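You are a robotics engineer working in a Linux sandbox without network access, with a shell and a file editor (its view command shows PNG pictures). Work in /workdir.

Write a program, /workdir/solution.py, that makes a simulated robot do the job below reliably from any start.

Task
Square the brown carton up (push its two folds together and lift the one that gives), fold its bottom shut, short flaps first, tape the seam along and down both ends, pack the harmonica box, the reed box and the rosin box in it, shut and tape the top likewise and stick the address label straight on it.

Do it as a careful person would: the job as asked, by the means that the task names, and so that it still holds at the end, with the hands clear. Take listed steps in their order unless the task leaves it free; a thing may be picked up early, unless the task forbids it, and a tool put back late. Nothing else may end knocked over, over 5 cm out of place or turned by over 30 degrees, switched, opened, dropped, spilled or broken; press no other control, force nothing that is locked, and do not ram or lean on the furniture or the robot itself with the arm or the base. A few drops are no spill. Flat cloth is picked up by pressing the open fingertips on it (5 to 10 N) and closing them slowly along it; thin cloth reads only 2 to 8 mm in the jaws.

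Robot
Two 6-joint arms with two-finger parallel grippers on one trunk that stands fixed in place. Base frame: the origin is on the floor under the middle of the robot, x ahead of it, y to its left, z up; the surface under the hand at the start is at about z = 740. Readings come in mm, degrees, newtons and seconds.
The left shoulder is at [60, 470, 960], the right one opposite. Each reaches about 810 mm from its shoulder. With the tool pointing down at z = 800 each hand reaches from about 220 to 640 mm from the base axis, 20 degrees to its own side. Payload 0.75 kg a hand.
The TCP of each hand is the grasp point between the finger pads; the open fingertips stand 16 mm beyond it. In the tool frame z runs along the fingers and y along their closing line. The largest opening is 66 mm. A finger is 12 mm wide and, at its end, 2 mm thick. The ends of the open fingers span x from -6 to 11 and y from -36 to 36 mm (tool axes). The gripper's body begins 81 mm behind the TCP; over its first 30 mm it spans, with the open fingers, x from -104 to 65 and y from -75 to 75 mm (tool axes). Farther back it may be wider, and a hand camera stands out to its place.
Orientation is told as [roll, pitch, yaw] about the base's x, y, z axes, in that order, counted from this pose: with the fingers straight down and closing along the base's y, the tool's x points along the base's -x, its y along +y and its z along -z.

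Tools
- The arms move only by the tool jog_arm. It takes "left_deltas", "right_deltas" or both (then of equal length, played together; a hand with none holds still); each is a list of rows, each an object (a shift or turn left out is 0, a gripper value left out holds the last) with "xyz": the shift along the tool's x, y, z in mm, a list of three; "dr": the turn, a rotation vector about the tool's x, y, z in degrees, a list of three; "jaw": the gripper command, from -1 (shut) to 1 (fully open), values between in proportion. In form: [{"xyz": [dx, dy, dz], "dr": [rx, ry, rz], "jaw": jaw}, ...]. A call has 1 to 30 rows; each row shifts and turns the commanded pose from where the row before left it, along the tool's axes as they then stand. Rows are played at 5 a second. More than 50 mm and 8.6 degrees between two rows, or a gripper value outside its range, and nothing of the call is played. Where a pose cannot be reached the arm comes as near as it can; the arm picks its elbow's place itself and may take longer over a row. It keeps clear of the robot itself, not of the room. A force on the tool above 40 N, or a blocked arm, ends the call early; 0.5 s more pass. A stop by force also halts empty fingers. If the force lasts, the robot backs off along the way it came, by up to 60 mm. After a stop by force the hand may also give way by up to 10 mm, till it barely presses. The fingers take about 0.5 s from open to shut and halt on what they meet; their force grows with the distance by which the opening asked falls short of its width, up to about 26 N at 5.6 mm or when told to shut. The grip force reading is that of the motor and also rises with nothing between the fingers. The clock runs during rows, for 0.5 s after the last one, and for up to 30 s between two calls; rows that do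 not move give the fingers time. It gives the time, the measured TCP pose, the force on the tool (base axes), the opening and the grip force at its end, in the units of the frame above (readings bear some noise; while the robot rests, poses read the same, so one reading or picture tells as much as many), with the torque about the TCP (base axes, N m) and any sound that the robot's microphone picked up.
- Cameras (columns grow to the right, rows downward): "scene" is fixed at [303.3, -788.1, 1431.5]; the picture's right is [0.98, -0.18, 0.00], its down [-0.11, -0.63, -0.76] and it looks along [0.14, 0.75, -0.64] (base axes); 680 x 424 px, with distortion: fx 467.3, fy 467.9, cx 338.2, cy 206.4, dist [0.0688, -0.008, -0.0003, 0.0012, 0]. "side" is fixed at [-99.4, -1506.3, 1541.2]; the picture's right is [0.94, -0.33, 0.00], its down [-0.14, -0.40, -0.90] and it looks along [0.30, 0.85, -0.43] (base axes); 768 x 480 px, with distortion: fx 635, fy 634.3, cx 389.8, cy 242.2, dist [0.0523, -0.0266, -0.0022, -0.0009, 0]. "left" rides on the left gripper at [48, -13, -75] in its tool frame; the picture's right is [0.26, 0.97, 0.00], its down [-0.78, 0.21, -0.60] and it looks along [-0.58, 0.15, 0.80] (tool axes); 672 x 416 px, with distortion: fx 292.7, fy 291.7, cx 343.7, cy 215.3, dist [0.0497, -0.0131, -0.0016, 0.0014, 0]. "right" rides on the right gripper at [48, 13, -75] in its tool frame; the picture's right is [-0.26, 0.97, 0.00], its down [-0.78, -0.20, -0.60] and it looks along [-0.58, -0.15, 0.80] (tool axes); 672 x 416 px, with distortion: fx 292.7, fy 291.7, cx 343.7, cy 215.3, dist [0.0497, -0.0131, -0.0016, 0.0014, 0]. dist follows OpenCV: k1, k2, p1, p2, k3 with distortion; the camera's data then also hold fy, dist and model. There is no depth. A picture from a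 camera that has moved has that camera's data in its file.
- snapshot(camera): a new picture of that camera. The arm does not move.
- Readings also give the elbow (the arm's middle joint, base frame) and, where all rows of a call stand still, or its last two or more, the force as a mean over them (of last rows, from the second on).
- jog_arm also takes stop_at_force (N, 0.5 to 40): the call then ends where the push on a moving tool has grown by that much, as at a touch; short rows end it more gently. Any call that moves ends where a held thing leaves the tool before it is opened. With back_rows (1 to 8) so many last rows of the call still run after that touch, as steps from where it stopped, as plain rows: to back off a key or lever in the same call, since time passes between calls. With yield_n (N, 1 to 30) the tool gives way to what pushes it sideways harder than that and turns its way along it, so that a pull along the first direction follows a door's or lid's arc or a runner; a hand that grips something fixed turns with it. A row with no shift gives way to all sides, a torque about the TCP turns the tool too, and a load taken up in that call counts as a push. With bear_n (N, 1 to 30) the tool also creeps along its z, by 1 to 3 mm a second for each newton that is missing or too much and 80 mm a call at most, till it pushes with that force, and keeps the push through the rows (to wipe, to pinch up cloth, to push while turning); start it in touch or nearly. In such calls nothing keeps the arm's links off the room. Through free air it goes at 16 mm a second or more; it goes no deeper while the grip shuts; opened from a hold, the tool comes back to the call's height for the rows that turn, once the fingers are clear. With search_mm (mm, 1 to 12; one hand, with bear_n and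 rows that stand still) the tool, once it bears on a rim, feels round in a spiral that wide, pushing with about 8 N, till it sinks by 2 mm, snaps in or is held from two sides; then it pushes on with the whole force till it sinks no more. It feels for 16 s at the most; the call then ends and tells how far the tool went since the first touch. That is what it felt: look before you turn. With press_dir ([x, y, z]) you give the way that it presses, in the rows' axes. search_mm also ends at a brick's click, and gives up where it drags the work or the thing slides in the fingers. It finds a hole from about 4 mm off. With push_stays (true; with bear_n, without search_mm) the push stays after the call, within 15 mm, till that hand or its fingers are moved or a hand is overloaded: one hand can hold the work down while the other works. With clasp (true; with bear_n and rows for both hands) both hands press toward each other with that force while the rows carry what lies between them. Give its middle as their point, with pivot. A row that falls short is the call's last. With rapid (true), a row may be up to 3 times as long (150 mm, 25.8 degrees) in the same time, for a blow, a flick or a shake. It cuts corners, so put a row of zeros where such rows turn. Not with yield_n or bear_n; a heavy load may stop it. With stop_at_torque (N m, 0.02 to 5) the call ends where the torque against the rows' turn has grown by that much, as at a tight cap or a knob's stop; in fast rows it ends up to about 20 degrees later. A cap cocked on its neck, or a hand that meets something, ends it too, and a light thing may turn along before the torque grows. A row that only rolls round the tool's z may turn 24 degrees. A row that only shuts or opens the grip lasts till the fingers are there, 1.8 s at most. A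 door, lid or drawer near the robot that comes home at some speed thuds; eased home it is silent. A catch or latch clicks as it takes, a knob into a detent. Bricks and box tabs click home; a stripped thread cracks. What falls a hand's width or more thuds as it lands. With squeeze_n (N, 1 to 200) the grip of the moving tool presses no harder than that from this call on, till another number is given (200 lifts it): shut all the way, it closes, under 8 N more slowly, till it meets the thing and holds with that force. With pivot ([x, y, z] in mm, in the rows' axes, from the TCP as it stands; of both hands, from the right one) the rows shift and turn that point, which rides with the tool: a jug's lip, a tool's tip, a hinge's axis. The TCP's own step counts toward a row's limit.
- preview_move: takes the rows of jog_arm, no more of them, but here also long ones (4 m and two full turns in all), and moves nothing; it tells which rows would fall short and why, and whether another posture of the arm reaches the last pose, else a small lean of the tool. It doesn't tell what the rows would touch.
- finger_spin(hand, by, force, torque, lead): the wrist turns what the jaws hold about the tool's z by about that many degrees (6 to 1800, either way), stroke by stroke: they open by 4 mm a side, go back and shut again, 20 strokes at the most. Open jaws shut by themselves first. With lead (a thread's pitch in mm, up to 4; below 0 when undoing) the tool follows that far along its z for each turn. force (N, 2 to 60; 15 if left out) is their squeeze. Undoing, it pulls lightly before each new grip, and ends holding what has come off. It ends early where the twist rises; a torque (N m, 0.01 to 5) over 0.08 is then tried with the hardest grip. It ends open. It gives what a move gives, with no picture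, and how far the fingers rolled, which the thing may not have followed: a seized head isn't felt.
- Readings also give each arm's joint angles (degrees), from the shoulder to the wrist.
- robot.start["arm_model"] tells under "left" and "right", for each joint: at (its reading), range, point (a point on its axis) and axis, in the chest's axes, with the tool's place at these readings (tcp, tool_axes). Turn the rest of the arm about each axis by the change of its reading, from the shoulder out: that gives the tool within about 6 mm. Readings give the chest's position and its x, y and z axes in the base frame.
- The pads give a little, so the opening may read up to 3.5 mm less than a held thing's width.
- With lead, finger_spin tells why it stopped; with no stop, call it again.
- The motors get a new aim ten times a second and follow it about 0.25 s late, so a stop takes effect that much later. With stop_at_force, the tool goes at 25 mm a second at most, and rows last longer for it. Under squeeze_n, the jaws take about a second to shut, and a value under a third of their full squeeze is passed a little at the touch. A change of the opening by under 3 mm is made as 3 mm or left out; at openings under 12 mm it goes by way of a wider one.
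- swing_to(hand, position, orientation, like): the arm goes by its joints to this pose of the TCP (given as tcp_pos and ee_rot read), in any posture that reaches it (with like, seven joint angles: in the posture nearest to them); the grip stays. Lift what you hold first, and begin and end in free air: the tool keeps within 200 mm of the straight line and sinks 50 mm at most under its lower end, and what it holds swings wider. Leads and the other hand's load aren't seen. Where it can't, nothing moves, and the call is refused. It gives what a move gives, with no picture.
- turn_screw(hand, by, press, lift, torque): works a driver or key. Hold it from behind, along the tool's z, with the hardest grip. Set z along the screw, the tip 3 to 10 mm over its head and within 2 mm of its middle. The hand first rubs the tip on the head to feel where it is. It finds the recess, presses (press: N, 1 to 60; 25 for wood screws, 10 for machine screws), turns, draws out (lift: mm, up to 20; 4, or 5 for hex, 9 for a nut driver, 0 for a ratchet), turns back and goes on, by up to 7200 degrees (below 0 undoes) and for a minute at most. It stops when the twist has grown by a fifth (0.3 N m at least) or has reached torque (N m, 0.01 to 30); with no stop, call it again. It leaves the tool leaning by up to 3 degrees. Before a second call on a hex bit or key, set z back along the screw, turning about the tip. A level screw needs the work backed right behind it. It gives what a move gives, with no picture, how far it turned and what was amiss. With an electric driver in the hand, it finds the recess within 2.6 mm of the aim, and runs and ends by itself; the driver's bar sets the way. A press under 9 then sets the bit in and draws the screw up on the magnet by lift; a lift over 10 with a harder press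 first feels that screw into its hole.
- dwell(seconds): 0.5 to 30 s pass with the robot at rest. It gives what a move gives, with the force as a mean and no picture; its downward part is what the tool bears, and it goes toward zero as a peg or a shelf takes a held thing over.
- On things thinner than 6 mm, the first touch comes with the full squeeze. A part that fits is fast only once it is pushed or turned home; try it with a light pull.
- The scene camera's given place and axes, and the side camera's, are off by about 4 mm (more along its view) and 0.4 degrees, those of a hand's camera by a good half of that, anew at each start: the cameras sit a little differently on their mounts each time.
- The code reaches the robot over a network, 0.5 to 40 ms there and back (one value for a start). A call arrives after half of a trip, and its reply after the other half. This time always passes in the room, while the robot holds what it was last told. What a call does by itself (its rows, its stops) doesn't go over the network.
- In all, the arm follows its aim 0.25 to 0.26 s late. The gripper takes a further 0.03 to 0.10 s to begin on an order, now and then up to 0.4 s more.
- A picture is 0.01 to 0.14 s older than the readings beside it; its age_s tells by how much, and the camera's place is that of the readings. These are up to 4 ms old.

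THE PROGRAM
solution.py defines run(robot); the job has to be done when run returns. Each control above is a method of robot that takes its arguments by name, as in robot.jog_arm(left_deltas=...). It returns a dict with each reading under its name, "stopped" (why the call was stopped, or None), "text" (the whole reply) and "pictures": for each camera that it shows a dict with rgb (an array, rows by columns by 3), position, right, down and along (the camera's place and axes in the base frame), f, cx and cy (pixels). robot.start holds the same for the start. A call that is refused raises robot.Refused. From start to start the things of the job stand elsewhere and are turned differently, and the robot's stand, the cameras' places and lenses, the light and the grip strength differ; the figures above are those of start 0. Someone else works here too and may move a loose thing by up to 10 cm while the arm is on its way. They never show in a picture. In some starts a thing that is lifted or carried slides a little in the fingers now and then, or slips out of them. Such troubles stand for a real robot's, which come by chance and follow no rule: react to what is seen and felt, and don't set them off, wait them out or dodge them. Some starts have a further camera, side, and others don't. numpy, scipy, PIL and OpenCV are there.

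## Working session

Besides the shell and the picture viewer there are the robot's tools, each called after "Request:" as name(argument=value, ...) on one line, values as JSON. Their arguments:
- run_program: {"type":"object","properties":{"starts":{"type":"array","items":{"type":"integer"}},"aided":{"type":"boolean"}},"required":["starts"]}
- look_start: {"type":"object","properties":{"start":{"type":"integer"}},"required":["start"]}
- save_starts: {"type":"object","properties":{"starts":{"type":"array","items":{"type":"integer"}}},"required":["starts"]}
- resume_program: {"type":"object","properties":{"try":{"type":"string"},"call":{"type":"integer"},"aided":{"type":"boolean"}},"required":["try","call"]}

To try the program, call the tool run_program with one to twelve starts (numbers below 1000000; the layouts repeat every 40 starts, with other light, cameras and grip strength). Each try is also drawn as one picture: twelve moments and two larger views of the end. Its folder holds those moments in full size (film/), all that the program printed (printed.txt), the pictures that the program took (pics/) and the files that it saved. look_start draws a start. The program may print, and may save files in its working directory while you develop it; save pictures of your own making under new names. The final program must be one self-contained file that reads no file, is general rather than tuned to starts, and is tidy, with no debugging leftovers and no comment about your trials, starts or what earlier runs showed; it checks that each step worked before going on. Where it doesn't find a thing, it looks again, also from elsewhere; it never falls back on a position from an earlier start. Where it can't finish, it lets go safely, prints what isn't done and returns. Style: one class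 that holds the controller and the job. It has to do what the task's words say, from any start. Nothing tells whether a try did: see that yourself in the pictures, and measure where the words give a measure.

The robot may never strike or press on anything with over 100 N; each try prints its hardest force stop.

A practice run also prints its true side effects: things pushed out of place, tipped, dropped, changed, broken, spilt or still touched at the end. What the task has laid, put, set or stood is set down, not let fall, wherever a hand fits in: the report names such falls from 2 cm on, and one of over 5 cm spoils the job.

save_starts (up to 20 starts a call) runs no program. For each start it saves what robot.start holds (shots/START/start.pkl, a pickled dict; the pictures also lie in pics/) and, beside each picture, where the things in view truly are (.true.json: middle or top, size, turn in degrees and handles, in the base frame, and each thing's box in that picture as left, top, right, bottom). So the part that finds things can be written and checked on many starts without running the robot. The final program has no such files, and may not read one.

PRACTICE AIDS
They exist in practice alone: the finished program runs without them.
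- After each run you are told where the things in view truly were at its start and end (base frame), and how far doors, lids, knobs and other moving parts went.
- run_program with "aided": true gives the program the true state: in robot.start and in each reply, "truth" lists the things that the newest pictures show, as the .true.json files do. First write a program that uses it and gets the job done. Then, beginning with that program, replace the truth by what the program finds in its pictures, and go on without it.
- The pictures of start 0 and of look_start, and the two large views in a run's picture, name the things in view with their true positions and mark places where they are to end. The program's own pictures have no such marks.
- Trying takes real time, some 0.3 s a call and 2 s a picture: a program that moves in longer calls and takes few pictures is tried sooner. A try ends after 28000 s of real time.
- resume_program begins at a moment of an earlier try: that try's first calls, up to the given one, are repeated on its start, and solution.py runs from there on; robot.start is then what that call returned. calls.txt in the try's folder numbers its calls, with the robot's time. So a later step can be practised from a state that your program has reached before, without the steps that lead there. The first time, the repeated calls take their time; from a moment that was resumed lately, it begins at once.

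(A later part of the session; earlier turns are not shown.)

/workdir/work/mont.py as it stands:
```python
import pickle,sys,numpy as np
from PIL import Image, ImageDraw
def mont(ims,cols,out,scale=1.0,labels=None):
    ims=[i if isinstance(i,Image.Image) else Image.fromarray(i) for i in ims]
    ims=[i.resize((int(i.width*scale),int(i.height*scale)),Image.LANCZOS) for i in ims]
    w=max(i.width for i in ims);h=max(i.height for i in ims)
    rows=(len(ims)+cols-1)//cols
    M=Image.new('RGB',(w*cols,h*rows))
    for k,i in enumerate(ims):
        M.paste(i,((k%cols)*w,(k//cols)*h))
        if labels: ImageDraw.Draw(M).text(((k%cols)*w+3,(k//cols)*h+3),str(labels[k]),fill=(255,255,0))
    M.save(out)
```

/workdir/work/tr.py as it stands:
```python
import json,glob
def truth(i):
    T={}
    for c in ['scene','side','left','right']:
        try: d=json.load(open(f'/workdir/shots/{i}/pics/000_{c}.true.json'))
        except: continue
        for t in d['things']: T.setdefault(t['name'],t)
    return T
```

```bash
cd /workdir; cat > work/base.py <<'E'
import math, time, pickle
import numpy as np, cv2
from scipy.spatial.transform import Rotation as Rot
from scipy.optimize import least_squares
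TABLE=740.0
A=lambda *v: np.array(v,float)
def unit(v): v=np.asarray(v,float); return v/np.linalg.norm(v)
def rx(a):
    c,s=math.cos(math.radians(a)),math.sin(math.radians(a)); return np.array([[1,0,0],[0,c,-s],[0,s,c]])
def ry(a):
    c,s=math.cos(math.radians(a)),math.sin(math.radians(a)); return np.array([[c,0,s],[0,1,0],[-s,0,c]])
def rz(a):
    c,s=math.cos(math.radians(a)),math.sin(math.radians(a)); return np.array([[c,-s,0],[s,c,0],[0,0,1]])
def rv(v): return cv2.Rodrigues(np.radians(np.asarray(v,float)))[0]
def vr(R): return np.degrees(Rot.from_matrix(R).as_rotvec())
DOWN=np.diag([-1.,1,-1])
def rpy2R(r): return rz(r[2])@ry(r[1])@rx(r[0])@DOWN
def R2rpy(R): return Rot.from_matrix(R@DOWN.T).as_euler('xyz',degrees=True)
def frame(z,y=None,x=None):
    z=unit(z)
    if y is not None:
        y=unit(np.asarray(y,float)-z*(z@y)); return np.column_stack([np.cross(y,z),y,z])
    x=unit(np.asarray(x,float)-z*(z@x)); return np.column_stack([x,np.cross(z,x),z])
SG={'left':-1,'right':1}
SH={'left':A(60,470,960),'right':A(60,-470,960)}
L1,L2,L3,OFF=305.9,300.,199.8,11.31
F2T=np.array([[0,0,1.],[0,1,0],[-1,0,0]])
LIM=np.array([[-175,175],[-104,70],[2,178],[-175,175],[-105,126],[-175,175.]])
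def q6(q): return np.array([q[0],q[1],q[3],q[4],q[5],q[6]],float)
def fk(h,q,full=False):
    s=SG[h]; R0=rz(s*q[0]); e=SH[h]+R0@ry(q[1]+OFF)@A(0,0,L1)
    R1=R0@ry(q[1]+q[2]-90); w=e+R1[:,0]*L2
    R2=R1@rx(s*q[3])@ry(q[4]); R3=R2@rx(s*q[5]); p=w+R3[:,0]*L3
    if full: return p,R3@F2T,e,w,[A(0,0,s),R0[:,1],R0[:,1],s*R1[:,0],R2[:,1],s*R2[:,0]],[SH[h],SH[h],e,w,w,w]
    return p,R3@F2T
def ik(h,p,R,near=None):
    s=SG[h]; w=p-R[:,2]*L3-SH[h]; d=np.linalg.norm(w)
    if d>L1+L2-1 or d<120: return []
    az=math.degrees(math.atan2(w[1],w[0])); r=math.hypot(w[0],w[1])
    a=math.degrees(math.atan2(r,w[2]))-math.degrees(math.acos((L1*L1+d*d-L2*L2)/(2*L1*d)))
    er,ez=L1*math.sin(math.radians(a)),L1*math.cos(math.radians(a))
    f=math.degrees(math.atan2(ez-w[2],r-er)); q2=a-OFF; q3=f+90-q2
    M=(rz(az)@ry(f)).T@R@F2T.T
    b=math.degrees(math.acos(np.clip(M[0,0],-1,1)))
    r1=math.degrees(math.atan2(M[1,0],-M[2,0])); r2=math.degrees(math.atan2(M[0,1],M[0,2]))
    wrap=lambda x:(x+180)%360-180
    out=[A(s*az,q2,q3,s*r1,b,s*r2),A(s*az,q2,q3,s*wrap(r1+180),-b,s*wrap(r2+180))]
    out=[q for q in out if np.all(q>=LIM[:,0]) and np.all(q<=LIM[:,1])]
    if near is not None: out.sort(key=lambda q:np.abs(q-near).max())
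    return out
class Cam:
    def __init__(s,d):
        s.rgb=d.get('rgb'); s.p=A(*d['position']); R=np.column_stack([d['right'],d['down'],d['along']]); u,_,v=np.linalg.svd(R); s.R=u@v
        s.K=np.array([[d['f'],0,d['cx']],[0,d.get('fy',d['f']),d['cy']],[0,0,1.]]); s.D=np.array(d.get('dist',[0]*5),float)
    def proj(s,P,p=None,R=None):
        c=(np.atleast_2d(P)-(s.p if p is None else p))@(s.R if R is None else R); z=np.maximum(c[:,2],1e-3); x,y=c[:,0]/z,c[:,1]/z
        r2=np.minimum(x*x+y*y,3.0); k1,k2,p1,p2,k3=s.D; g=1+k1*r2+k2*r2*r2
        return np.column_stack([s.K[0,0]*(x*g+2*p1*x*y+p2*(r2+2*x*x))+s.K[0,2],s.K[1,1]*(y*g+p1*(r2+2*y*y)+2*p2*x*y)+s.K[1,2]])
    def rays(s,uv):
        n=cv2.undistortPointsIter(np.asarray(uv,float).reshape(-1,1,2),s.K,s.D,None,None,(3,20,1e-6)).reshape(-1,2)
        return np.column_stack([n,np.ones(len(n))])@s.R.T
    def plane(s,uv,z):
        d=s.rays(uv); return s.p+d*((z-s.p[2])/d[:,2])[:,None]
class Bot:
    def __init__(s,robot):
        s.r=robot; s.last=dict(robot.start); s.cmd={}; s.log=[]
        for h in SG: s.cmd[h]=s.read(h)
    def read(s,h): return A(*s.last[h+'_tcp_pos']),rpy2R(s.last[h+'_ee_rot'])
    def q(s,h): return q6(s.last[h+'_joint angles'])
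    def take(s,r):
        s.last.update({k:v for k,v in r.items() if k!='pictures'}); return r
    def swing(s,h,p,R,like=None):
        k={} if like is None else {'like':[float(v) for v in np.insert(like,2,0)]}
        r=s.take(s.r.swing_to(hand=h,position=[float(v) for v in p],orientation=[float(v) for v in R2rpy(R)],**k)); s.cmd[h]=(A(*p),R); return r
    def path(s,ways,step=25,ang=6,jaw=None,hold=0,**kw):
        """ways: hand -> list of (p,R), equal lengths"""
        rows={h:[] for h in ways}; poses={h:[] for h in ways}; cur={h:s.cmd[h] for h in ways}
        for k in range(len(next(iter(ways.values())))):
            n=1
            for h in ways:
                p,R=ways[h][k]; n=max(n,math.ceil(np.linalg.norm(p-cur[h][0])/step-1e-6),math.ceil(np.linalg.norm(vr(cur[h][1].T@R))/ang-1e-6))
            for h in ways:
                p,R=ways[h][k]; p0,R0=cur[h]; w=vr(R0.T@R); a,Ra=p0,R0
                for i in range(1,n+1):
                    b=p0+(p-p0)*i/n; Rb=R0@rv(w*i/n)
                    row={'xyz':[float(v) for v in Ra.T@(b-a)],'dr':[float(v) for v in w/n]}
                    if jaw and h in jaw: row['jaw']=jaw[h]
                    rows[h].append(row); poses[h].append((b,Rb)); a,Ra=b,Rb
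                cur[h]=(A(*p),R)
        for h in ways:
            rows[h]+=[{'xyz':[0,0,0]}]*hold; poses[h]+=[poses[h][-1]]*hold
        N=len(rows[h])
        for i in range(0,N,30):
            r=s.take(s.r.jog_arm(**{h+'_deltas':rows[h][i:i+30] for h in ways},**kw))
            if r['stopped']:
                import re
                m=re.search(r'row (\d+)',r['stopped']); k=i+int(m.group(1))-1 if m else i
                for h in ways:
                    P=[s.cmd[h]]+poses[h][i:k+1]; x=s.read(h)[0]; best=None
                    for (a,Ra),(b,Rb) in zip(P,P[1:]):
                        t=np.clip((x-a)@(b-a)/max((b-a)@(b-a),1e-9),0,1); c=a+t*(b-a); d=np.linalg.norm(c-x)
                        if best is None or d<best[0]: best=(d,c,Ra@rv(t*vr(Ra.T@Rb)))
                    s.cmd[h]=best[1:]
                print('   STOP',r['stopped'][:150]); return r
            for h in ways: s.cmd[h]=poses[h][min(i+30,N)-1]
        return r
    def go(s,h,p,R=None,**kw): return s.path({h:[(A(*p),s.cmd[h][1] if R is None else R)]},**kw)
    def jaw(s,h,v,n=3,**kw): return s.take(s.r.jog_arm(**{h+'_deltas':[{'jaw':v}]*n},**kw))
    def snap(s,c):
        r=s.r.snapshot(camera=c); s.truth={t['name']:t for t in r.get('truth',[])}; return r['pictures'][c]
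    def say(s,tag=''):
        print(tag,'t=%.0f'%s.last['clock'],*['%s p%s r%s F%s g%.1f'%(h[0],s.last[h+'_tcp_pos'],s.last[h+'_ee_rot'],s.last[h+'_force'],s.last[h+'_finger_gap']) for h in SG])
E
python3 -c "
import sys;sys.path.insert(0,'work')
from base import *
for i in range(3):
    s=pickle.load(open(f'shots/{i}/start.pkl','rb'))
    for h in SG:
        q=q6(s[h+'_joint angles']);p,R=fk(h,q);print(p-s[h+'_tcp_pos'],vr(R.T@rpy2R(s[h+'_ee_rot'])),ik(h,p,R)[0]-q)
        c=Cam(s['pictures'][h]);Rr=rpy2R(s[h+'_ee_rot']);print(Rr.T@(c.p-s[h+'_tcp_pos']),(Rr.T@c.R).T.round(4).tolist(),c.K[[0,1,0,1],[0,1,2,2]],c.D)
"
cat > solution.py <<'E'
import sys; sys.path.insert(0,'/workdir/work')
from base import *
def run(robot):
    b=Bot(robot); rng=np.random.default_rng(0); data=[]
    CR={h:b.read(h)[1].T@Cam(robot.start['pictures'][h]).R for h in SG}
    for h in ['right','left']:
        if h=='left': b.swing('right',A(350,-650,1050),DOWN)
        else: b.swing('left',A(330,300,1050),DOWN)
        n=0
        while n<28:
            tgt=A(390,-250,750)+rng.normal(0,20,3)*[1,1,0]
            p=A(rng.uniform(230,540),rng.uniform(-560,-50) if h=='right' else rng.uniform(-250,150),rng.uniform(960,1200))
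            al=unit(tgt-p); Rc=frame(al,x=rng.normal(size=3)); R=Rc@CR[h].T
            if R[2,2]>0.1: continue
            qs=ik(h,p,R,b.q(h))
            if not qs or abs(qs[0][4])<15 or abs(qs[0][3])>130 or np.any(qs[0]<LIM[:,0]+8) or np.any(qs[0]>LIM[:,1]-8): continue
            w=p-R[:,2]*200
            if w[0]>600 or np.linalg.norm(w-SH[h])>590 or (w[0]<200 and w[2]<1050): continue
            try: r=b.swing(h,p,R,qs[0])
            except robot.Refused as e: print('ref',str(e)[:200]); continue
            n+=1
            if n<3: print(r['text'][-300:])
            b.take(robot.dwell(seconds=0.5))
            pic=b.snap(h); data.append(dict(h=h,cmd=(p,R),qc=qs[0],q=b.q(h),read=b.read(h),pic=pic,F=b.last[h+'_force'],M=b.last[h+'_moment']))
            print(h,b.last['clock'],(b.q(h)-qs[0]).round(1),b.q(h))
    for c in ['scene','side']: data.append(dict(h=c,pic=b.snap(c)))
    pickle.dump(data,open('cal.pkl','wb'))
E
```

```text
[ 0.31849769  0.12562318 -0.69554401] [ 0.05968954 -0.02034706  0.01807824] [ 0.00000000e+00 -2.13162821e-14  4.26325641e-14  2.35922393e-16
 -1.42108547e-14  0.00000000e+00]
[ 47.69679599 -12.94736484 -74.39725396] [[0.2572, 0.9664, 0.0006], [-0.775, 0.2066, -0.5972], [-0.5772, 0.1531, 0.8021]] [292.7 291.7 343.7 215.3] [ 0.0497 -0.0131 -0.0016  0.0014  0.    ]
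[ 0.59563067  0.33403727 -0.30750034] [ 0.01730531 -0.03732363  0.09645629] [ 0.00000000e+00 -1.06581410e-14  0.00000000e+00  1.95644598e-18
  0.00000000e+00  0.00000000e+00]
[ 47.8181002   12.55987223 -74.68526564] [[-0.2555, 0.9668, 0.0001], [-0.7757, -0.2049, -0.597], [-0.5771, -0.1526, 0.8023]] [292.7 291.7 343.7 215.3] [ 0.0497 -0.0131 -0.0016  0.0014  0.    ]
[-0.02473729 -0.62370245 -0.03545412] [-0.02171306 -0.12365181 -0.08880343] [ 7.10542736e-15  7.10542736e-15 -2.84217094e-14 -4.44089210e-16
  2.84217094e-14  0.00000000e+00]
[ 47.66240996 -12.29734327 -74.32556777] [[0.2564, 0.9666, 0.0002], [-0.7753, 0.2058, -0.5971], [-0.5771, 0.1529, 0.8022]] [292.7 291.7 343.7 215.3] [ 0.0497 -0.0131 -0.0016  0.0014  0.    ]
[-0.21218778  0.19669931 -0.1368872 ] [-0.04197617 -0.13041744  0.09507915] [ 3.55271368e-15 -1.77635684e-15  1.42108547e-14 -3.85953161e-16
 -1.42108547e-14  1.06581410e-14]
[ 48.26309544  12.88131083 -74.80805738] [[-0.2549, 0.967, 0.0006], [-0.7757, -0.2042, -0.5971], [-0.5773, -0.1527, 0.8022]] [292.7 291.7 343.7 215.3] [ 0.0497 -0.0131 -0.0016  0.0014  0.    ]
[ 0.3195078  -0.40078907 -0.17121823] [-0.00302979  0.02480657 -0.00847492] [ 0.00000000e+00  7.10542736e-15 -1.42108547e-14  1.52655666e-16
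 -1.42108547e-14 -7.10542736e-15]
[ 47.51444486 -12.42994735 -74.35330483] [[0.2544, 0.9671, -0.0002], [-0.7755, 0.2038, -0.5975], [-0.5778, 0.1522, 0.8018]] [292.7 291.7 343.7 215.3] [ 0.0497 -0.0131 -0.0016  0.0014  0.    ]
[-0.00552776  0.30007639 -0.03715497] [ 0.05000966 -0.0982456  -0.00367904] [ 0.00000000e+00 -8.88178420e-15  1.42108547e-14 -2.99826446e-17
  0.00000000e+00  0.00000000e+00]
[ 47.30993757  12.67334117 -74.61692992] [[-0.258, 0.9661, -0.0003], [-0.7751, -0.2072, -0.5969], [-0.5767, -0.1538, 0.8023]] [292.7 291.7 343.7 215.3] [ 0.0497 -0.0131 -0.0016  0.0014  0.    ]
```

Request:
run_program(starts=[1])

```text
start 1: the program ran to its end; ended at 196 s after 172 calls; force stops 0; side effects: none; picture: runs/005_start1/film.png
truly, at the start (base frame, mm): brown carton middle [390.0, -165.0, 742.0], turned -90.0 degrees; harmonica box middle [274.0, 33.0, 755.0], turned 102.0 degrees; brown carton inside top [345.0, -165.0, 828.0], turned -90.0 degrees; reed box middle [369.0, 109.0, 753.0], turned -75.0 degrees; rosin box middle [513.0, 178.0, 754.0], turned 156.0 degrees; address label middle [520.0, 70.0, 815.0], turned -90.0 degrees; brown carton back wall middle [390.0, -335.0, 752.0], turned to 178.0 degrees (shut 90.0, open 0.0); brown carton back top flap middle [484.0, -335.0, 752.0], turned to 0.0 degrees (shut 90.0, open 0.0); brown carton front top flap middle [484.0, -165.0, 742.0], turned to 0.0 degrees (shut 90.0, open 0.0); brown carton left wall middle [390.0, -130.0, 749.0], turned to 2.0 degrees (shut 90.0, open 0.0); brown carton left top flap middle [480.0, -130.0, 749.0], turned to 0.0 degrees (shut 90.0, open 0.0); brown carton back bottom flap middle [296.0, -335.0, 752.0], turned to 0.0 degrees (shut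 90.0, open 0.0); brown carton front bottom flap middle [296.0, -165.0, 742.0], turned to 0.0 degrees (shut 90.0, open 0.0); brown carton left bottom flap middle [300.0, -130.0, 749.0], turned to 0.0 degrees (shut 90.0, open 0.0); label feeder middle [546.0, 70.0, 777.0], turned -90.0 degrees; blue tape gun middle [414.0, -586.0, 769.0], turned 10.0 degrees
truly, at the end (base frame, mm): brown carton middle [390.0, -165.0, 742.0], turned -90.0 degrees; harmonica box middle [274.0, 33.0, 755.0], turned 102.0 degrees; brown carton inside top [345.0, -165.0, 828.0], turned -90.0 degrees; reed box middle [369.0, 109.0, 753.0], turned -75.0 degrees; rosin box middle [513.0, 178.0, 754.0], turned 156.0 degrees; address label middle [520.0, 70.0, 815.0], turned -90.0 degrees; label feeder middle [546.0, 70.0, 777.0], turned -90.0 degrees; blue tape gun middle [414.0, -586.0, 769.0], turned 10.0 degrees; brown carton left wall middle [390.0, -130.0, 749.0], turned to 2.0 degrees (shut 90.0, open 0.0); brown carton left top flap middle [480.0, -130.0, 749.0], turned to 0.0 degrees (shut 90.0, open 0.0); brown carton left bottom flap middle [300.0, -130.0, 749.0], turned to 0.0 degrees (shut 90.0, open 0.0); brown carton front top flap middle [484.0, -165.0, 742.0], turned to 0.0 degrees (shut 90.0, open 0.0); brown carton front bottom flap middle [296.0, -165.0, 742.0], turned to 0.0 degrees (shut 90.0, open 0.0); brown carton right wall middle [390.0, -370.0, 745.0], turned to 2.0 degrees (shut 90.0, open 0.0); brown carton right top flap middle [480.0, -370.0, 745.0], turned to -0.0 degrees (shut 90.0, open 0.0); brown carton back wall middle [390.0, -335.0, 752.0], turned to 178.0 degrees (shut 90.0, open 0.0)
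truly, parts that move: brown carton back wall turns from 90 (shut) to 0 (open) degrees: 178 at the start, 178 to 178 on the way, 178 at the end; brown carton back top flap turns from 90 (shut) to 0 (open) degrees: 0 at the start, 0 to 0 on the way, 0 at the end; brown carton front top flap turns from 90 (shut) to 0 (open) degrees: 0 at the start, 0 to 0 on the way, 0 at the end; brown carton left wall turns from 90 (shut) to 0 (open) degrees: 2 at the start, 2 to 2 on the way, 2 at the end; brown carton left top flap turns from 90 (shut) to 0 (open) degrees: 0 at the start, 0 to 0 on the way, 0 at the end; brown carton back bottom flap turns from 90 (shut) to 0 (open) degrees: 0 at the start, 0 to 0 on the way, 0 at the end; brown carton front bottom flap turns from 90 (shut) to 0 (open) degrees: 0 at the start, 0 to 0 on the way, 0 at the end; brown carton left bottom flap turns from 90 (shut) to 0 (open) degrees: 0 at the start, 0 to 0 on the way, 0 at the end
1]
right_finger_gap: 65.9
right_grasp_force: 0.1
right_joint angles: [-31.7, -3.1, 0.0, 96.9, 0.1, 87.5, -31.9]
right_elbow: [96.9, -492.9, 1263.1]
chest position: [-0.1, 0.0, 960.2]
chest axes: [[1.0, 0.0, 0.0], [0.0, 1.0, 0.0], [0.0, 0.0, 1.0]]
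left 104.9 [ 0.2  1.9  0.2 -0.1  0.  -0.2] [35.7 19.1 87.6 82.5 47.3 84.5]
left 108.5 [-0.2  1.8  1.1  0.3  0.2  0.3] [ 80.1  17.8  80.7 125.7 -43.   64.7]
left 111.3 [ 0.2  1.5 -0.   0.2 -0.1 -0.4] [ 71.2  -4.4 122.6  81.  -31.9 137. ]
left 116.7 [ 0.2  1.3  1.1  0.2  0.  -0. ] [  44.7   -8.   104.1    4.4   31.4 -144.5]
left 120.6 [ 0.2  0.4  0.1  0.1 -0.1 -0.4] [  40.5   -1.9  104.1 -103.   -52.4 -134. ]
left 124.0 [-0.2  0.5  1.  -0.  -0.7 -0.2] [  81.1   18.4   96.7  -93.8   25.1 -107.7]
left 127.0 [ 0.2  1.3  0.  -0.5  0.3  0.5] [  43.3   -7.6  122.3  -74.1  -36.7 -134.2]
left 129.5 [-0.3  0.4  1.  -0.1  0.3 -0.3] [  44.2   22.7   92.7  -91.1  -41.7 -118.9]
left 131.8 [ 0.1  0.5  0.7 -0.6  0.2  0.2] [  28.3   27.8   91.1  -86.4  -68.5 -130. ]
left 137.0 [-0.2  0.6  0.9 -0.  -0.1 -0.5] [ 69.8  34.3  39.3 -18.  101.3 -41.1]
left 140.0 [ 0.1  1.8  0.5 -0.4 -0.  -0.5] [54.  34.3 46.4 40.6 82.5 51.3]
left 144.1 [ 0.2  0.8  0.1 -0.2  0.1  0.3] [  50.5   36.6   55.7    2.2   51.8 -125.2]
left 148.5 [ 0.2  0.8  0.2 -0.2 -0.   0.2] [  41.4   38.1   56.2 -120.1  -81.5 -146.9]
left 152.7 [-0.3  1.4 -0.1  0.3 -0.4 -0.8] [  78.2    2.6  119.4 -107.5   36.8  -42. ]
left 155.4 [ 0.3  1.4  1.  -0.1  0.   0.4] [  77.2   -7.1  108.7  -66.6   28.3 -107.6]
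left 158.4 [-0.2  0.5  1.   0.4 -0.2 -0.6] [ 86.2  45.8  47.4 -52.6  82.3 -54.4]
left 163.1 [ 0.2  1.4 -0.  -0.3 -0.1  0.3] [ 34.8   5.  131.6  94.9  65.7 -23.1]
left 165.8 [-0.3  1.5  1.   0.4  0.1 -1.1] [ 45.5  -3.4 127.2 129.6  28.8  45.5]
left 168.9 [-0.2  0.4  0.8  0.3  0.5 -0.4] [ 81.1  12.  110.9  63.7 -33.2 115.5]
left 172.5 [ 0.1  0.6  0.8 -0.6 -0.  -0.3] [ 26.2  30.5  71.   74.1  54.6 120.9]
left 175.0 [-0.   1.9  1.   0.1  0.4  0.1] [53.6 18.3 69.8 42.6 53.7 87.1]
left 179.8 [-0.2  0.6  0.9  0.3  0.2  0.4] [  55.8   27.9   60.8   -4.2   39.  -151.6]
left 182.8 [-0.2  0.7 -0.1  0.8  0.1 -0.7] [ 69.6  39.3  69.7 -59.6  30.3 -90.8]
left 185.2 [-0.1  2.   0.1  0.3 -0.2  0. ] [ 81.1  25.6  72.9 -61.4  57.5 -94.4]
left 188.7 [ 0.2  0.6  0.2 -0.3 -0.1 -0. ] [  30.6   27.2   74.    24.5   67.8 -102.2]
left 193.2 [ 0.2  1.7  0.9 -0.5 -0.  -0. ] [  35.5   16.8   75.6 -110.8  -57.4  -96.4]
left 196.2 [-0.2  0.6 -0.  -0.4  0.3  0.4] [  35.9   21.7  111.   -52.   -47.4 -123.1]
```

```bash
cd /workdir; python3 -c "
import sys;sys.path.insert(0,'work')
from mont import *
D=pickle.load(open('runs/005_start1/cal.pkl','rb'))
mont([D[i]['pic']['rgb'] for i in (0,1,2,3,30,31)],2,'work/c1.png',1.0)
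"
```

```text
(no output)
```

View /workdir/work/c1.png

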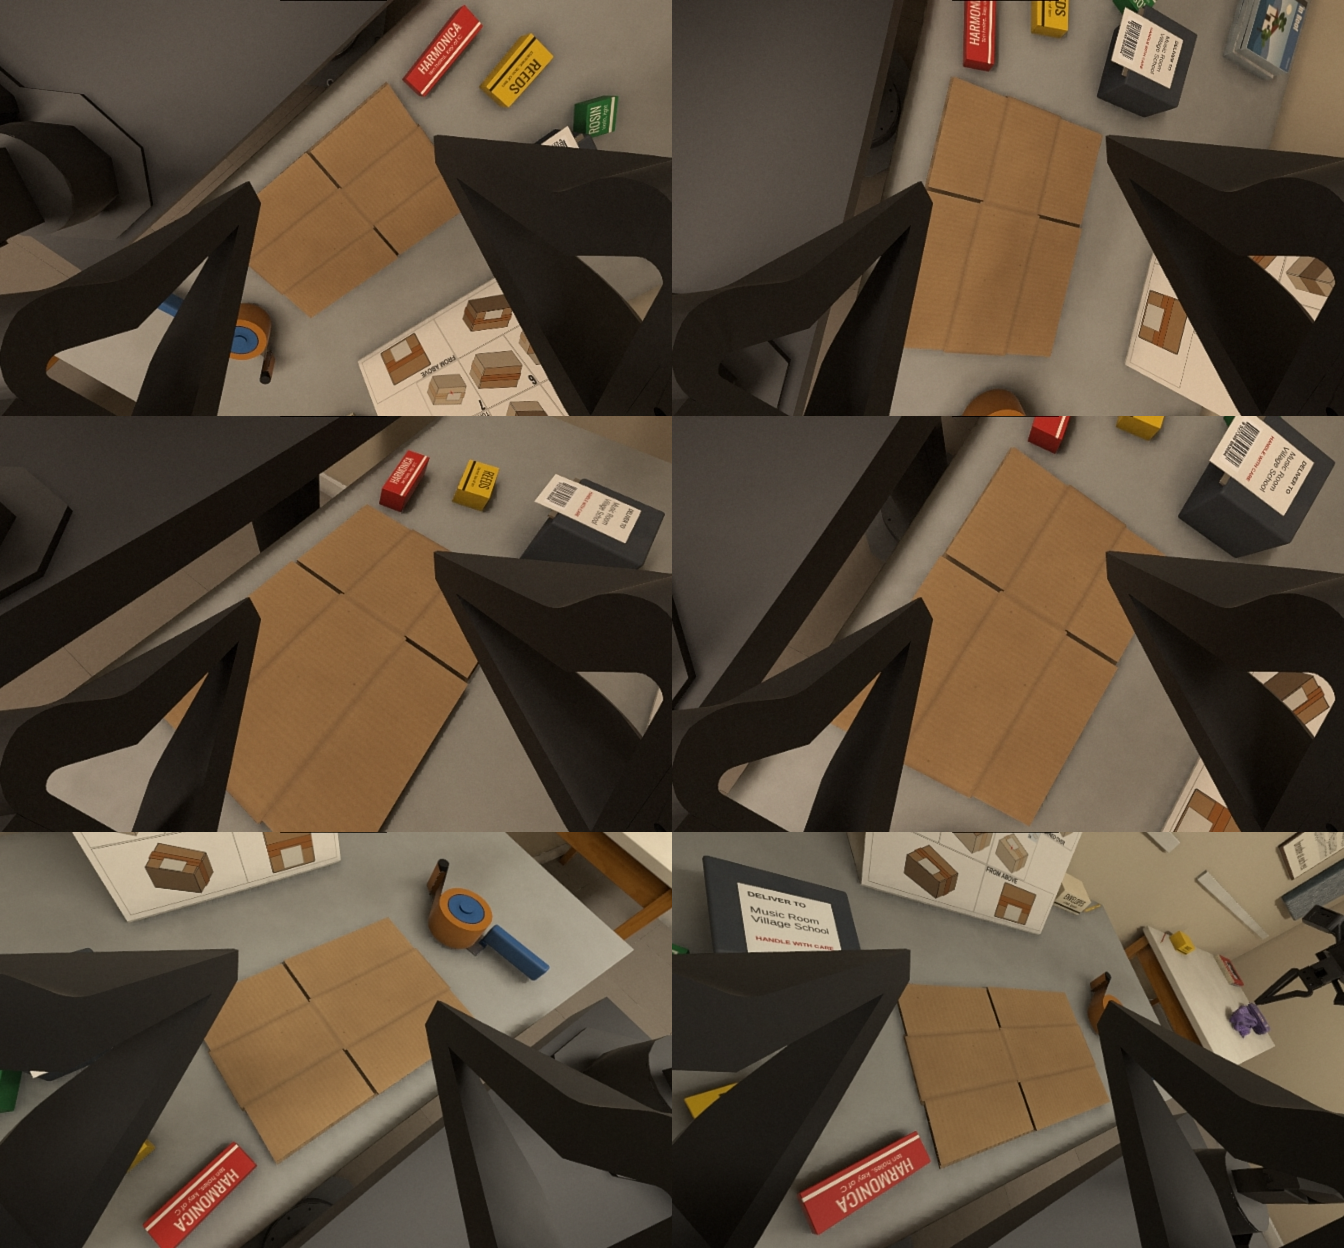

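```bash
cd /workdir; cat > work/edge.py <<'E'
from base import *
def sample(img,uv):
    uv=uv.astype(np.float32); return cv2.remap(img,uv[...,0],uv[...,1],cv2.INTER_LINEAR,borderMode=cv2.BORDER_REPLICATE)
def fingermask(rgbs):
    a=np.stack([r.max(2) for r in rgbs]).astype(np.float32); m=(np.percentile(a,85,axis=0)<75)
    return cv2.dilate(m.astype(np.uint8),np.ones((9,9)))>0
def pts(segs,ds=8):
    P=[];T=[];I=[]
    for i,(a,b,*_) in enumerate(segs):
        a=A(*a);b=A(*b);L=np.linalg.norm(b-a);n=max(2,int(L/ds))
        for t in np.linspace(3/L,1-3/L,n): P.append(a+t*(b-a));T.append((b-a)/L);I.append(i)
    return np.array(P),np.array(T),np.array(I)
def measure(cam,feat,mask,P,T,kind,p,R,rng):
    """kind: channel index, sign: inside on left of direction (seen from above)"""
    uv=cam.proj(P,p,R);t=cam.proj(P+T,p,R)-uv;t/=np.linalg.norm(t,axis=1)[:,None];n=np.column_stack([-t[:,1],t[:,0]])
    s=np.arange(-rng-2,rng+2.01,.5);Q=uv[:,None]+n[:,None]*s[None,:,None]
    H,W=mask.shape;ok=(uv[:,0]>4)&(uv[:,0]<W-5)&(uv[:,1]>4)&(uv[:,1]<H-5)&(((P-p)@R)[:,2]>30)
    bad=sample(mask.astype(np.float32),Q)>0
    out=np.zeros(len(P));st=np.zeros(len(P))
    for k in set(kind):
        m=np.array([x==k for x in kind]);v=sample(feat[k],Q[m])
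        g=np.zeros_like(v)
        if k=='line': g[:,4:-4]=np.minimum(v[:,:-8],v[:,8:])*.5+.25*(v[:,:-8]+v[:,8:])-v[:,4:-4]
        else: g[:,2:-2]=v[:,:-4]-v[:,4:]
        g[bad[m]]=0
        j=np.clip(np.argmax(g,1),1,len(s)-2);r=np.arange(len(j));a,b,c=g[r,j-1],g[r,j],g[r,j+1]
        out[m]=s[j]+.5*np.clip(.5*(a-c)/np.minimum(a-2*b+c,-1e-6),-1,1);st[m]=b
    ok&=(st>12)&~bad[:,len(s)//2]
    return uv+n*out[:,None],n,ok
E
cat > work/cal1.py <<'E'
import sys;sys.path.insert(0,'/workdir/work')
from edge import *
from mont import mont
from tr import truth
def model(T):
    segs=[]
    c=T['brown carton'];R=rz(c['yaw']);o=A(*c['centre'][:2],0)
    W=lambda x,y,z:o+R@A(x,y,z)
    e=135.5;es=132
    for a,b in [((-117,-es,748),(47,-es,753)),((53,-e,753.5),(287,-e,753.5)),((290,-e,753.5),(290,e,753.5)),((287,e,753.5),(53,e,753.5)),((47,es,753),(-117,es,748)),((-120,es,748),(-120,-es,748))]:
        segs.append((W(*a),W(*b),'rb'))
    segs+= [(W(50,55,753),W(50,130,753),'line'),(W(50,-55,753),W(50,-130,753),'line')]
    for n,k in [('harmonica box','red'),('reed box','rb'),('address label','lum')]:
        t=T[n];R=rz(t['yaw']);o=A(*t['centre']);a,b,h=A(*t['size'])/2
        C=[o+R@A(*v) for v in [(-a,-b,h),(a,-b,h),(a,b,h),(-a,b,h)]]
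        for i in range(4): segs.append((C[i],C[(i+1)%4],k,n,unit(np.cross(C[(i+1)%4]-C[i],[0,0,1]))))
    return segs
def feats(rgb):
    f=cv2.GaussianBlur(rgb.astype(np.float32),(0,0),.6)
    return {'rb':f[...,0]-f[...,2],'line':f[...,0],'red':f[...,0]-f[...,1],'lum':f[...,2].copy()}
def fit(cam,segs,mask,p,R):
    F=feats(cam.rgb)
    S=[s for s in segs if len(s)==3 or s[3]=='address label' or (p-s[0])@s[4]<0]
    P,T,I=pts(S);kind=[S[i][2] for i in I]
    for rng in [30,20,12,6,4,3]:
        q,n,ok=measure(cam,F,mask,P,T,kind,p,R,rng)
        f=lambda x:np.concatenate([((cam.proj(P[ok],p+x[:3],rv(x[3:])@R)-q[ok])*n[ok]).sum(1),x[:3]*(.3 if rng>15 else .001)])
        r=least_squares(f,np.zeros(6),loss='cauchy',f_scale=max(.5,rng/8));p=p+r.x[:3];R=rv(r.x[3:])@R
    return p,R,P[ok],q[ok],n[ok],I[ok],r.fun[:-3],S
if __name__=='__main__':
    run,st=sys.argv[1],int(sys.argv[2])
    D=pickle.load(open(f'runs/{run}/cal.pkl','rb'));segs=model(truth(st))
    M={h:fingermask([d['pic']['rgb'] for d in D if d['h']==h]) for h in SG}
    ims=[]
    for d in D:
        cam=Cam(d['pic']);h=d['h'];m=M.get(h,np.zeros(cam.rgb.shape[:2],bool))
        p,R,P,q,n,I,res,S=fit(cam,segs,m,cam.p,cam.R)
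        d['true']=(p,R);d['obs']=(P,q,n,I);d['res']=res
        if h in SG:
            pr,Rr=d['read'];Rt=R@cam.R.T@Rr;pt=p+R@cam.R.T@(pr-cam.p)
            print(h[0],len(P),'%.2f'%np.median(abs(res)),'q',d['q'].round(0),'dp',(pt-pr).round(1),'dR base',vr(Rt@Rr.T).round(1),'tool',vr(Rr.T@Rt).round(1))
        else: print(h,p-cam.p,vr(R@cam.R.T))
        im=cam.rgb.copy()
        for u in cam.proj(pts(S)[0],p,R): cv2.circle(im,tuple(int(round(v)) for v in u),1,(0,255,0),-1)
        ims.append(im)
    pickle.dump(D,open(f'runs/{run}/cal2.pkl','wb'));mont([ims[i] for i in (0,1,2,3,30,31)],2,'work/c1.png')
E
python3 work/cal1.py 005_start1 1
```

```text
r 173 0.25 q [ 55.   4.  65.  13. 108.  86.] dp [1.9 4.6 6.3] dR base [1.5 1.  2.6] tool [-0.3  1.8 -2.6]
r 204 0.26 q [ 38. -24. 112.  22.  66.  91.] dp [1.9 3.5 8.2] dR base [ 0.9 -0.6  1.9] tool [-0.3  1.3 -1.8]
r 173 0.16 q [ -4.  33.  78.  47. 114.  34.] dp [ 1.6 -0.4  2.5] dR base [ 2.7 -1.9  0.1] tool [-1.4  0.6 -2.9]
r 174 0.25 q [ 15.  -3. 106.  37.  82.  51.] dp [2.5 1.7 6.4] dR base [ 1.8 -1.   1.4] tool [-0.9  1.  -2.1]
r 219 0.25 q [   3.   31.   67.    3.  108. -104.] dp [-0.7 -7.7 -0.4] dR base [ 2.1 -0.9  1.9] tool [ 1.1 -0.7 -2.7]
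r 164 0.50 q [ 57.  -6. 104. -34.  92. -70.] dp [ 9.3 -4.4  5.6] dR base [0.  3.2 2.5] tool [-0.6 -2.1 -3.4]
r 168 0.33 q [  79.  -21.  119.  -41.   61. -156.] dp [2.  2.7 6.3] dR base [-0.9  0.6  2.4] tool [ 1.5  0.2 -2.1]
r 194 0.33 q [ 73. -36. 148. -44.  76. -22.] dp [-0.9 -6.3  5.3] dR base [-1.2  2.2  2. ] tool [-1.3 -1.  -2.7]
r 227 0.30 q [ 48. -27. 119. -20.  93. -39.] dp [-0.4 -2.7  2.1] dR base [0.3 1.5 2.6] tool [-0.7 -0.8 -2.8]
r 261 0.20 q [-42.   4.  92.  62. 106.  88.] dp [ 4.  -4.5  1.4] dR base [ 0.3 -3.   0.1] tool [-0.7  1.6 -2.4]
r 224 0.26 q [ 20.  -4.  80.  25.  80. 129.] dp [-0.4 -2.5  5. ] dR base [ 1.4 -2.   1.8] tool [-0.2  2.  -2.2]
r 170 0.29 q [ 56.   8.  82. -14.  74. 163.] dp [-3.9  7.5  0. ] dR base [-0.3 -0.7  2.7] tool [-0.1  0.8 -2.7]
r 216 0.24 q [  3.  17.  60.  42. 103. 108.] dp [-12.7  -5.3   9. ] dR base [ 2.3 -4.1  1.1] tool [-2.1  2.3 -3.8]
r 210 0.28 q [ 88.   2.  88. -57. 110. -98.] dp [4.4 0.4 5.1] dR base [-1.8  2.2  2. ] tool [ 0.8 -1.  -3.3]
r 187 0.21 q [-18.  16. 103.  60.  89.  70.] dp [ 2.5 -3.6  2.8] dR base [ 1.  -2.9 -0.2] tool [-1.2  1.4 -2.4]
r 226 0.31 q [ 80.   6.  83. 127. -90.  43.] dp [ 4.2 -2.5  4.8] dR base [-2.3  1.9  1.3] tool [ 0.7 -1.4 -2.8]
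r 246 0.37 q [ -19.    1.  102.   11.   91. -111.] dp [ 2.7 -7.6 -1. ] dR base [ 1.1 -1.2  2.2] tool [ 0.6 -0.7 -2.6]
r 193 0.22 q [  71.  -52.  148.  -56.   61. -102.] dp [ 0.8 -1.7  2.8] dR base [-1.4  0.3  1.8] tool [ 0.9 -0.6 -2.1]
r 148 0.42 q [  72.    1.  115.  -55.   57. -132.] dp [4.  3.1 7.1] dR base [-1.   1.8  2.3] tool [ 2.1 -0.5 -2.2]
r 187 0.18 q [  38.   -2.   86.  -20.   84. -140.] dp [-0.4 -2.1  1. ] dR base [ 0.4 -0.2  2.5] tool [ 1.3  0.5 -2.1]
r 164 0.31 q [   0.  -10.  123. -124.  -61. -110.] dp [-2.3 -1.8  5.5] dR base [ 1.3 -1.7  1.7] tool [ 0.2  1.8 -2. ]
r 205 0.35 q [ 44.  13.  73. -18. 118. -42.] dp [ 3.  -1.1  2.1] dR base [0.9 2.3 2.5] tool [-0.9 -0.5 -3.4]
r 169 0.20 q [ 72.  -8.  97. -49.  97. -94.] dp [ 2.2 -1.7  1.7] dR base [-1.1  1.6  2.2] tool [ 0.7 -0.9 -2.7]
r 181 0.36 q [ 19. -34. 144.  48.  52.  43.] dp [16.7 -4.6 10.7] dR base [1.3 0.7 1.7] tool [ 0.1  2.2 -0.5]
r 172 0.25 q [ 17. -14. 109.  37.  74.  75.] dp [2.7 1.3 7.1] dR base [ 1.4 -1.3  1.5] tool [-0.7  1.3 -1.9]
r 167 0.36 q [ 50.   5.  82. -26. 114. -54.] dp [13.8 -3.3  5.3] dR base [0.7 4.  2.5] tool [-1.9 -1.2 -4.2]
r 213 0.33 q [  -2.   -8.  106.    4.   79. -116.] dp [ 0.  -7.9 -0.3] dR base [ 0.8 -1.2  2.2] tool [ 1.3 -0.5 -2.2]
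r 163 0.28 q [ 66.  -7. 118. -32.  89. -15.] dp [-1.1 -3.5  4.3] dR base [-0.2  2.7  2. ] tool [-1.4 -0.7 -3. ]
l 190 0.31 q [ 41.  39.  41.  48.  59. 123.] dp [-12.8   1.1  -3.2] dR base [-0.1 -1.  -0.1] tool [0.4 0.1 0.9]
l 209 0.32 q [36. 19. 88. 82. 47. 84.] dp [-7.  -0.5 -6.9] dR base [-0.3 -0.1 -0.6] tool [-0.6  0.3  0.3]
l 158 0.28 q [ 80.  18.  81. 126. -43.  65.] dp [-1.2 -3.3  1. ] dR base [-1.3  0.4 -0.5] tool [-1.   0.6 -0.8]
l 212 0.35 q [ 71.  -4. 123.  81. -32. 137.] dp [-1.8 -7.4  3.6] dR base [-0.8  0.5 -0.8] tool [-1.  -0.4 -0.6]
l 228 0.33 q [  45.   -8.  104.    4.   31. -144.] dp [-3.1 -3.3 -3.3] dR base [-0.7  0.  -0.3] tool [-0.7  0.  -0.2]
l 181 0.20 q [  40.   -2.  104. -103.  -52. -134.] dp [ 4.1  1.3 -6.4] dR base [-0.1  0.4 -0.3] tool [-0.2  0.4 -0.3]
l 182 0.33 q [  81.   18.   97.  -94.   25. -108.] dp [7.5 6.2 0.3] dR base [-1.9  1.3 -1.5] tool [-1.4  1.8 -1.5]
l 241 0.29 q [  43.   -8.  122.  -74.  -37. -134.] dp [ 1.5 -1.5 -3.7] dR base [-0.1  0.6 -0.6] tool [-0.6  0.2 -0.5]
l 186 0.27 q [  44.   23.   93.  -91.  -42. -119.] dp [-3.4 -2.5 -6.4] dR base [-0.3 -0.  -0.6] tool [-0.5  0.4  0.2]
l 190 0.28 q [  28.   28.   91.  -86.  -68. -130.] dp [-3.7 -2.3 -9.8] dR base [ 0.   0.1 -0.6] tool [-0.6  0.1 -0.1]
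l 213 0.36 q [ 70.  34.  39. -18. 101. -41.] dp [ 4.2 -2.3  1.8] dR base [-1.  -0.1  0.4] tool [-0.3 -0.8 -0.7]
l 197 0.28 q [54. 34. 46. 41. 82. 51.] dp [6.6 0.4 0.4] dR base [0.3 0.6 0.3] tool [-0.   0.3 -0.7]
l 166 0.30 q [  50.   37.   56.    2.   52. -125.] dp [-3.4 -3.  -0.3] dR base [-0.9 -0.1 -0.3] tool [-0.9 -0.1 -0. ]
l 181 0.29 q [  41.   38.   56. -120.  -82. -147.] dp [ 1.9  0.6 -8.2] dR base [-0.2 -0.2 -0. ] tool [ 0.1 -0.1  0.3]
l 178 0.33 q [  78.    3.  119. -108.   37.  -42.] dp [-2.1 -6.3  3.8] dR base [-1.   0.5 -0.6] tool [-0.9  0.1 -0.8]
l 201 0.30 q [  77.   -7.  109.  -67.   28. -108.] dp [ 0.8 -3.   4.5] dR base [-0.7  0.7 -0.3] tool [-0.6  0.1 -0.8]
l 151 0.24 q [ 86.  46.  47. -53.  82. -54.] dp [ 0.9 -5.2  4. ] dR base [-1.4  0.2 -0.2] tool [-0.7 -0.7 -1. ]
l 190 0.17 q [ 35.   5. 132.  95.  66. -23.] dp [ 2.7 -2.2 -5.8] dR base [-0.1  0.3 -1. ] tool [-0.2  1.   0. ]
l 206 0.34 q [ 46.  -3. 127. 130.  29.  46.] dp [-1.7 -2.7 -5.2] dR base [-0.9  0.4 -1. ] tool [-1.2  0.6 -0.4]
l 165 0.43 q [ 81.  12. 111.  64. -33. 116.] dp [ 6.3 -0.5  0.4] dR base [-1.4  1.5 -1.8] tool [-2.1  0.7 -1.6]
l 227 0.34 q [ 26.  30.  71.  74.  55. 121.] dp [-7.8 -2.6 -3.8] dR base [ 0.1 -0.1 -0.7] tool [-0.5 -0.4  0.3]
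l 181 0.27 q [54. 18. 70. 43. 54. 87.] dp [ 5.7  4.  -2.4] dR base [-0.2  0.9 -0.1] tool [-0.3  0.6 -0.7]
l 145 0.19 q [  56.   28.   61.   -4.   39. -152.] dp [-7.8 -2.1 -2. ] dR base [-0.8 -0.5 -0.2] tool [-0.6  0.8  0.1]
l 93 0.17 q [ 70.  39.  70. -60.  30. -91.] dp [-3.8 -5.8  0.2] dR base [-1.1  0.1 -0.6] tool [-1.1  0.3 -0.5]
l 171 0.31 q [ 81.  26.  73. -61.  58. -94.] dp [ 0.8 -7.3  4.5] dR base [-0.5  0.7 -0. ] tool [-0.3 -0.4 -0.7]
l 187 0.22 q [  31.   27.   74.   24.   68. -102.] dp [ 0.2 -5.1 -0.2] dR base [-0.1  0.   0. ] tool [-0.1 -0.  -0. ]
l 188 0.33 q [  36.   17.   76. -111.  -57.  -96.] dp [-0.8  1.8 -6.9] dR base [-0.1  0.2 -0.2] tool [-0.2  0.1 -0.1]
l 180 0.25 q [  36.   22.  111.  -52.  -47. -123.] dp [-6.8 -6.5 -4. ] dR base [-0.2  0.1 -0.9] tool [-0.9 -0.2 -0. ]
scene [26.93186704  1.96140858  6.00696517] [-0.04178672  1.39329218 -0.14365045]
side [ 4.55219236  0.34711536 -2.71531047] [ 0.04406959  0.19520059 -0.20349327]
```

```bash
cd /workdir; cat > work/cal2.py <<'E'
import sys;sys.path.insert(0,'/workdir/work')
from edge import *
np.set_printoptions(suppress=True,linewidth=200,precision=2)
run=sys.argv[1]
D=pickle.load(open(f'runs/{run}/cal2.pkl','rb'))
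def grav(h,q):
    p,R,e,w,ax,pt=fk(h,q,True);z=R[:,2]
    ms=[(0.8,SH[h]+(e-SH[h])*.7,1),(0.75,e+(w-e)*.55,2),(0.75,w+z*85-R[:,0]*15,5)]
    t=np.zeros(6)
    for m,c,l in ms:
        for j in range(l+1): t[j]+=ax[j]@np.cross((c-pt[j])/1000,[0,0,-9.81*m])
    return t
for h in SG:
    E=[d for d in D if d['h']==h]
    for d in E:
        cam=Cam(d['pic']);d['cam']=cam;pr,Rr=d['read'];d['g']=grav(h,d['q'])
        d['rel']=(Rr.T@(cam.p-pr),Rr.T@cam.R)
    cp=np.mean([d['rel'][0] for d in E],0);cR=Rot.from_matrix([d['rel'][1] for d in E]).mean().as_matrix()
    print(h,cp,cR.round(4).tolist())
    def pose(d,x):
        q=d['q']+x[:6]+x[6:12]*d['g']+x[12:18]*np.tanh(d['g']/.03)+x[24:30]*(d['q']-d['qc'])
        p,R=fk(h,q);R=R@rv(x[21:24]);return p+R@(cp+x[18:21])+x[30:33],R@cR
    def res(d,p,R):
        P,q,n,I=d['obs'];return ((d['cam'].proj(P,p,R)-q)*n).sum(1)
    for name,idx in [('off',list(range(6))),('off+cam',list(range(6))+list(range(18,24))),('+comp',list(range(12))+list(range(18,24))),('+back',list(range(24))),('+err',list(range(30))),('+base',list(range(33)))]:
        def full(y): x=np.zeros(33);x[idx]=y;return x
        f=lambda y:np.concatenate([res(d,*pose(d,full(y))) for d in E]+[y*.3])
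        r=least_squares(f,np.zeros(len(idx)),loss='soft_l1',f_scale=.7);x=full(r.x)
        print(name,'med %.3f'%np.median(abs(r.fun)),'off',x[:6],'comp',x[6:12],'back',x[12:18],'cam',x[18:24],'err',x[24:30],x[30:])
    print('free',np.median(abs(np.concatenate([d['res'] for d in E]))))
E
python3 work/cal2.py 005_start1
```

```text
left [ 47.17 -12.49 -74.9 ] [[0.2554, -0.7761, -0.5766], [0.9668, 0.205, 0.1523], [-0.0, -0.5963, 0.8027]]
off med 1.320 off [ 0.59  0.15 -0.41 -0.85  0.18  1.08] comp [0. 0. 0. 0. 0. 0.] back [0. 0. 0. 0. 0. 0.] cam [0. 0. 0. 0. 0. 0.] err [0. 0. 0. 0. 0. 0.] [0. 0. 0.]
off+cam med 0.673 off [ 0.49  0.1  -0.54 -0.78  0.16  0.5 ] comp [0. 0. 0. 0. 0. 0.] back [0. 0. 0. 0. 0. 0.] cam [-2.91  1.3   0.24 -0.1  -0.23 -0.5 ] err [0. 0. 0. 0. 0. 0.] [0. 0. 0.]
+comp med 0.654 off [ 0.48 -0.09 -0.49 -0.77  0.16  0.49] comp [0.   0.01 0.01 0.1  0.03 1.21] back [0. 0. 0. 0. 0. 0.] cam [-3.3   1.42  0.7  -0.1  -0.22 -0.49] err [0. 0. 0. 0. 0. 0.] [0. 0. 0.]
+back med 0.659 off [ 0.48 -0.05 -0.22 -0.76  0.16  0.5 ] comp [-0.    0.01 -0.    0.16  0.17 -0.23] back [ 0.   -0.05 -0.22 -0.02 -0.04  0.09] cam [-3.21  1.38  0.72 -0.1  -0.22 -0.49] err [0. 0. 0. 0. 0. 0.] [0. 0. 0.]
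+err med 0.607 off [ 0.45 -0.1  -0.15 -0.72  0.16  0.47] comp [-0.    0.01 -0.01  0.14  0.3  -1.53] back [-0.   -0.1  -0.15  0.01 -0.03  0.19] cam [-3.41  1.6   1.54 -0.15 -0.23 -0.47] err [-0.08 -0.02 -0.05  0.13 -0.17 -0.15] [0. 0. 0.]
+base med 0.548 off [ 0.83  0.02 -0.31 -0.73  0.16  0.59] comp [-0.   -0.04 -0.04 -0.25  0.05 -1.48] back [ 0.    0.02 -0.31  0.01 -0.02  0.16] cam [-5.12  2.43  5.58  0.09 -0.37 -0.59] err [-0.08 -0.04 -0.05  0.15 -0.11 -0.1 ] [ 2.07  7.9  -3.26]
free 0.2919033337216081
right [ 47.55  12.54 -74.84] [[-0.2558, -0.7758, -0.5768], [0.9667, -0.2053, -0.1525], [-0.0001, -0.5966, 0.8025]]
off med 1.597 off [-0.18 -0.7   0.42  0.79 -0.56 -2.64] comp [0. 0. 0. 0. 0. 0.] back [0. 0. 0. 0. 0. 0.] cam [0. 0. 0. 0. 0. 0.] err [0. 0. 0. 0. 0. 0.] [0. 0. 0.]
off+cam med 0.552 off [-0.21 -0.13  0.31  0.87 -0.69 -1.32] comp [0. 0. 0. 0. 0. 0.] back [0. 0. 0. 0. 0. 0.] cam [ 4.67  1.39 -3.27 -0.02  0.25 -1.32] err [0. 0. 0. 0. 0. 0.] [0. 0. 0.]
+comp med 0.540 off [-0.22 -0.09 -0.07  0.88 -0.69 -1.33] comp [ 0.    0.02  0.1  -0.06 -0.36  0.  ] back [0. 0. 0. 0. 0. 0.] cam [ 4.87  1.43 -3.55  0.    0.22 -1.32] err [0. 0. 0. 0. 0. 0.] [0. 0. 0.]
+back med 0.543 off [-0.22 -0.1  -0.02  0.88 -0.69 -1.33] comp [-0.    0.03  0.09 -0.08 -0.36  0.08] back [-0.   -0.01 -0.02  0.01  0.   -0.  ] cam [ 4.86  1.43 -3.54  0.    0.22 -1.33] err [0. 0. 0. 0. 0. 0.] [0. 0. 0.]
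+err med 0.514 off [-0.23 -0.16  0.07  0.89 -0.71 -1.33] comp [-0.    0.04  0.05 -0.   -0.46  0.73] back [-0.   -0.04  0.07 -0.01  0.03 -0.02] cam [ 5.01  1.63 -3.38  0.04  0.21 -1.33] err [-0.03 -0.02 -0.07 -0.04  0.06 -0.13] [0. 0. 0.]
+base med 0.530 off [-0.23  0.58  0.03  0.88 -0.72 -1.31] comp [-0.   -0.03 -0.07 -0.13 -0.09  0.29] back [-0.   -0.02  0.03  0.   -0.   -0.03] cam [ 3.77  1.32 -0.51  0.03  0.2  -1.31] err [-0.   -0.04 -0.09 -0.05  0.02 -0.13] [-2.53 -1.79  2.97]
free 0.28267057976388205
```

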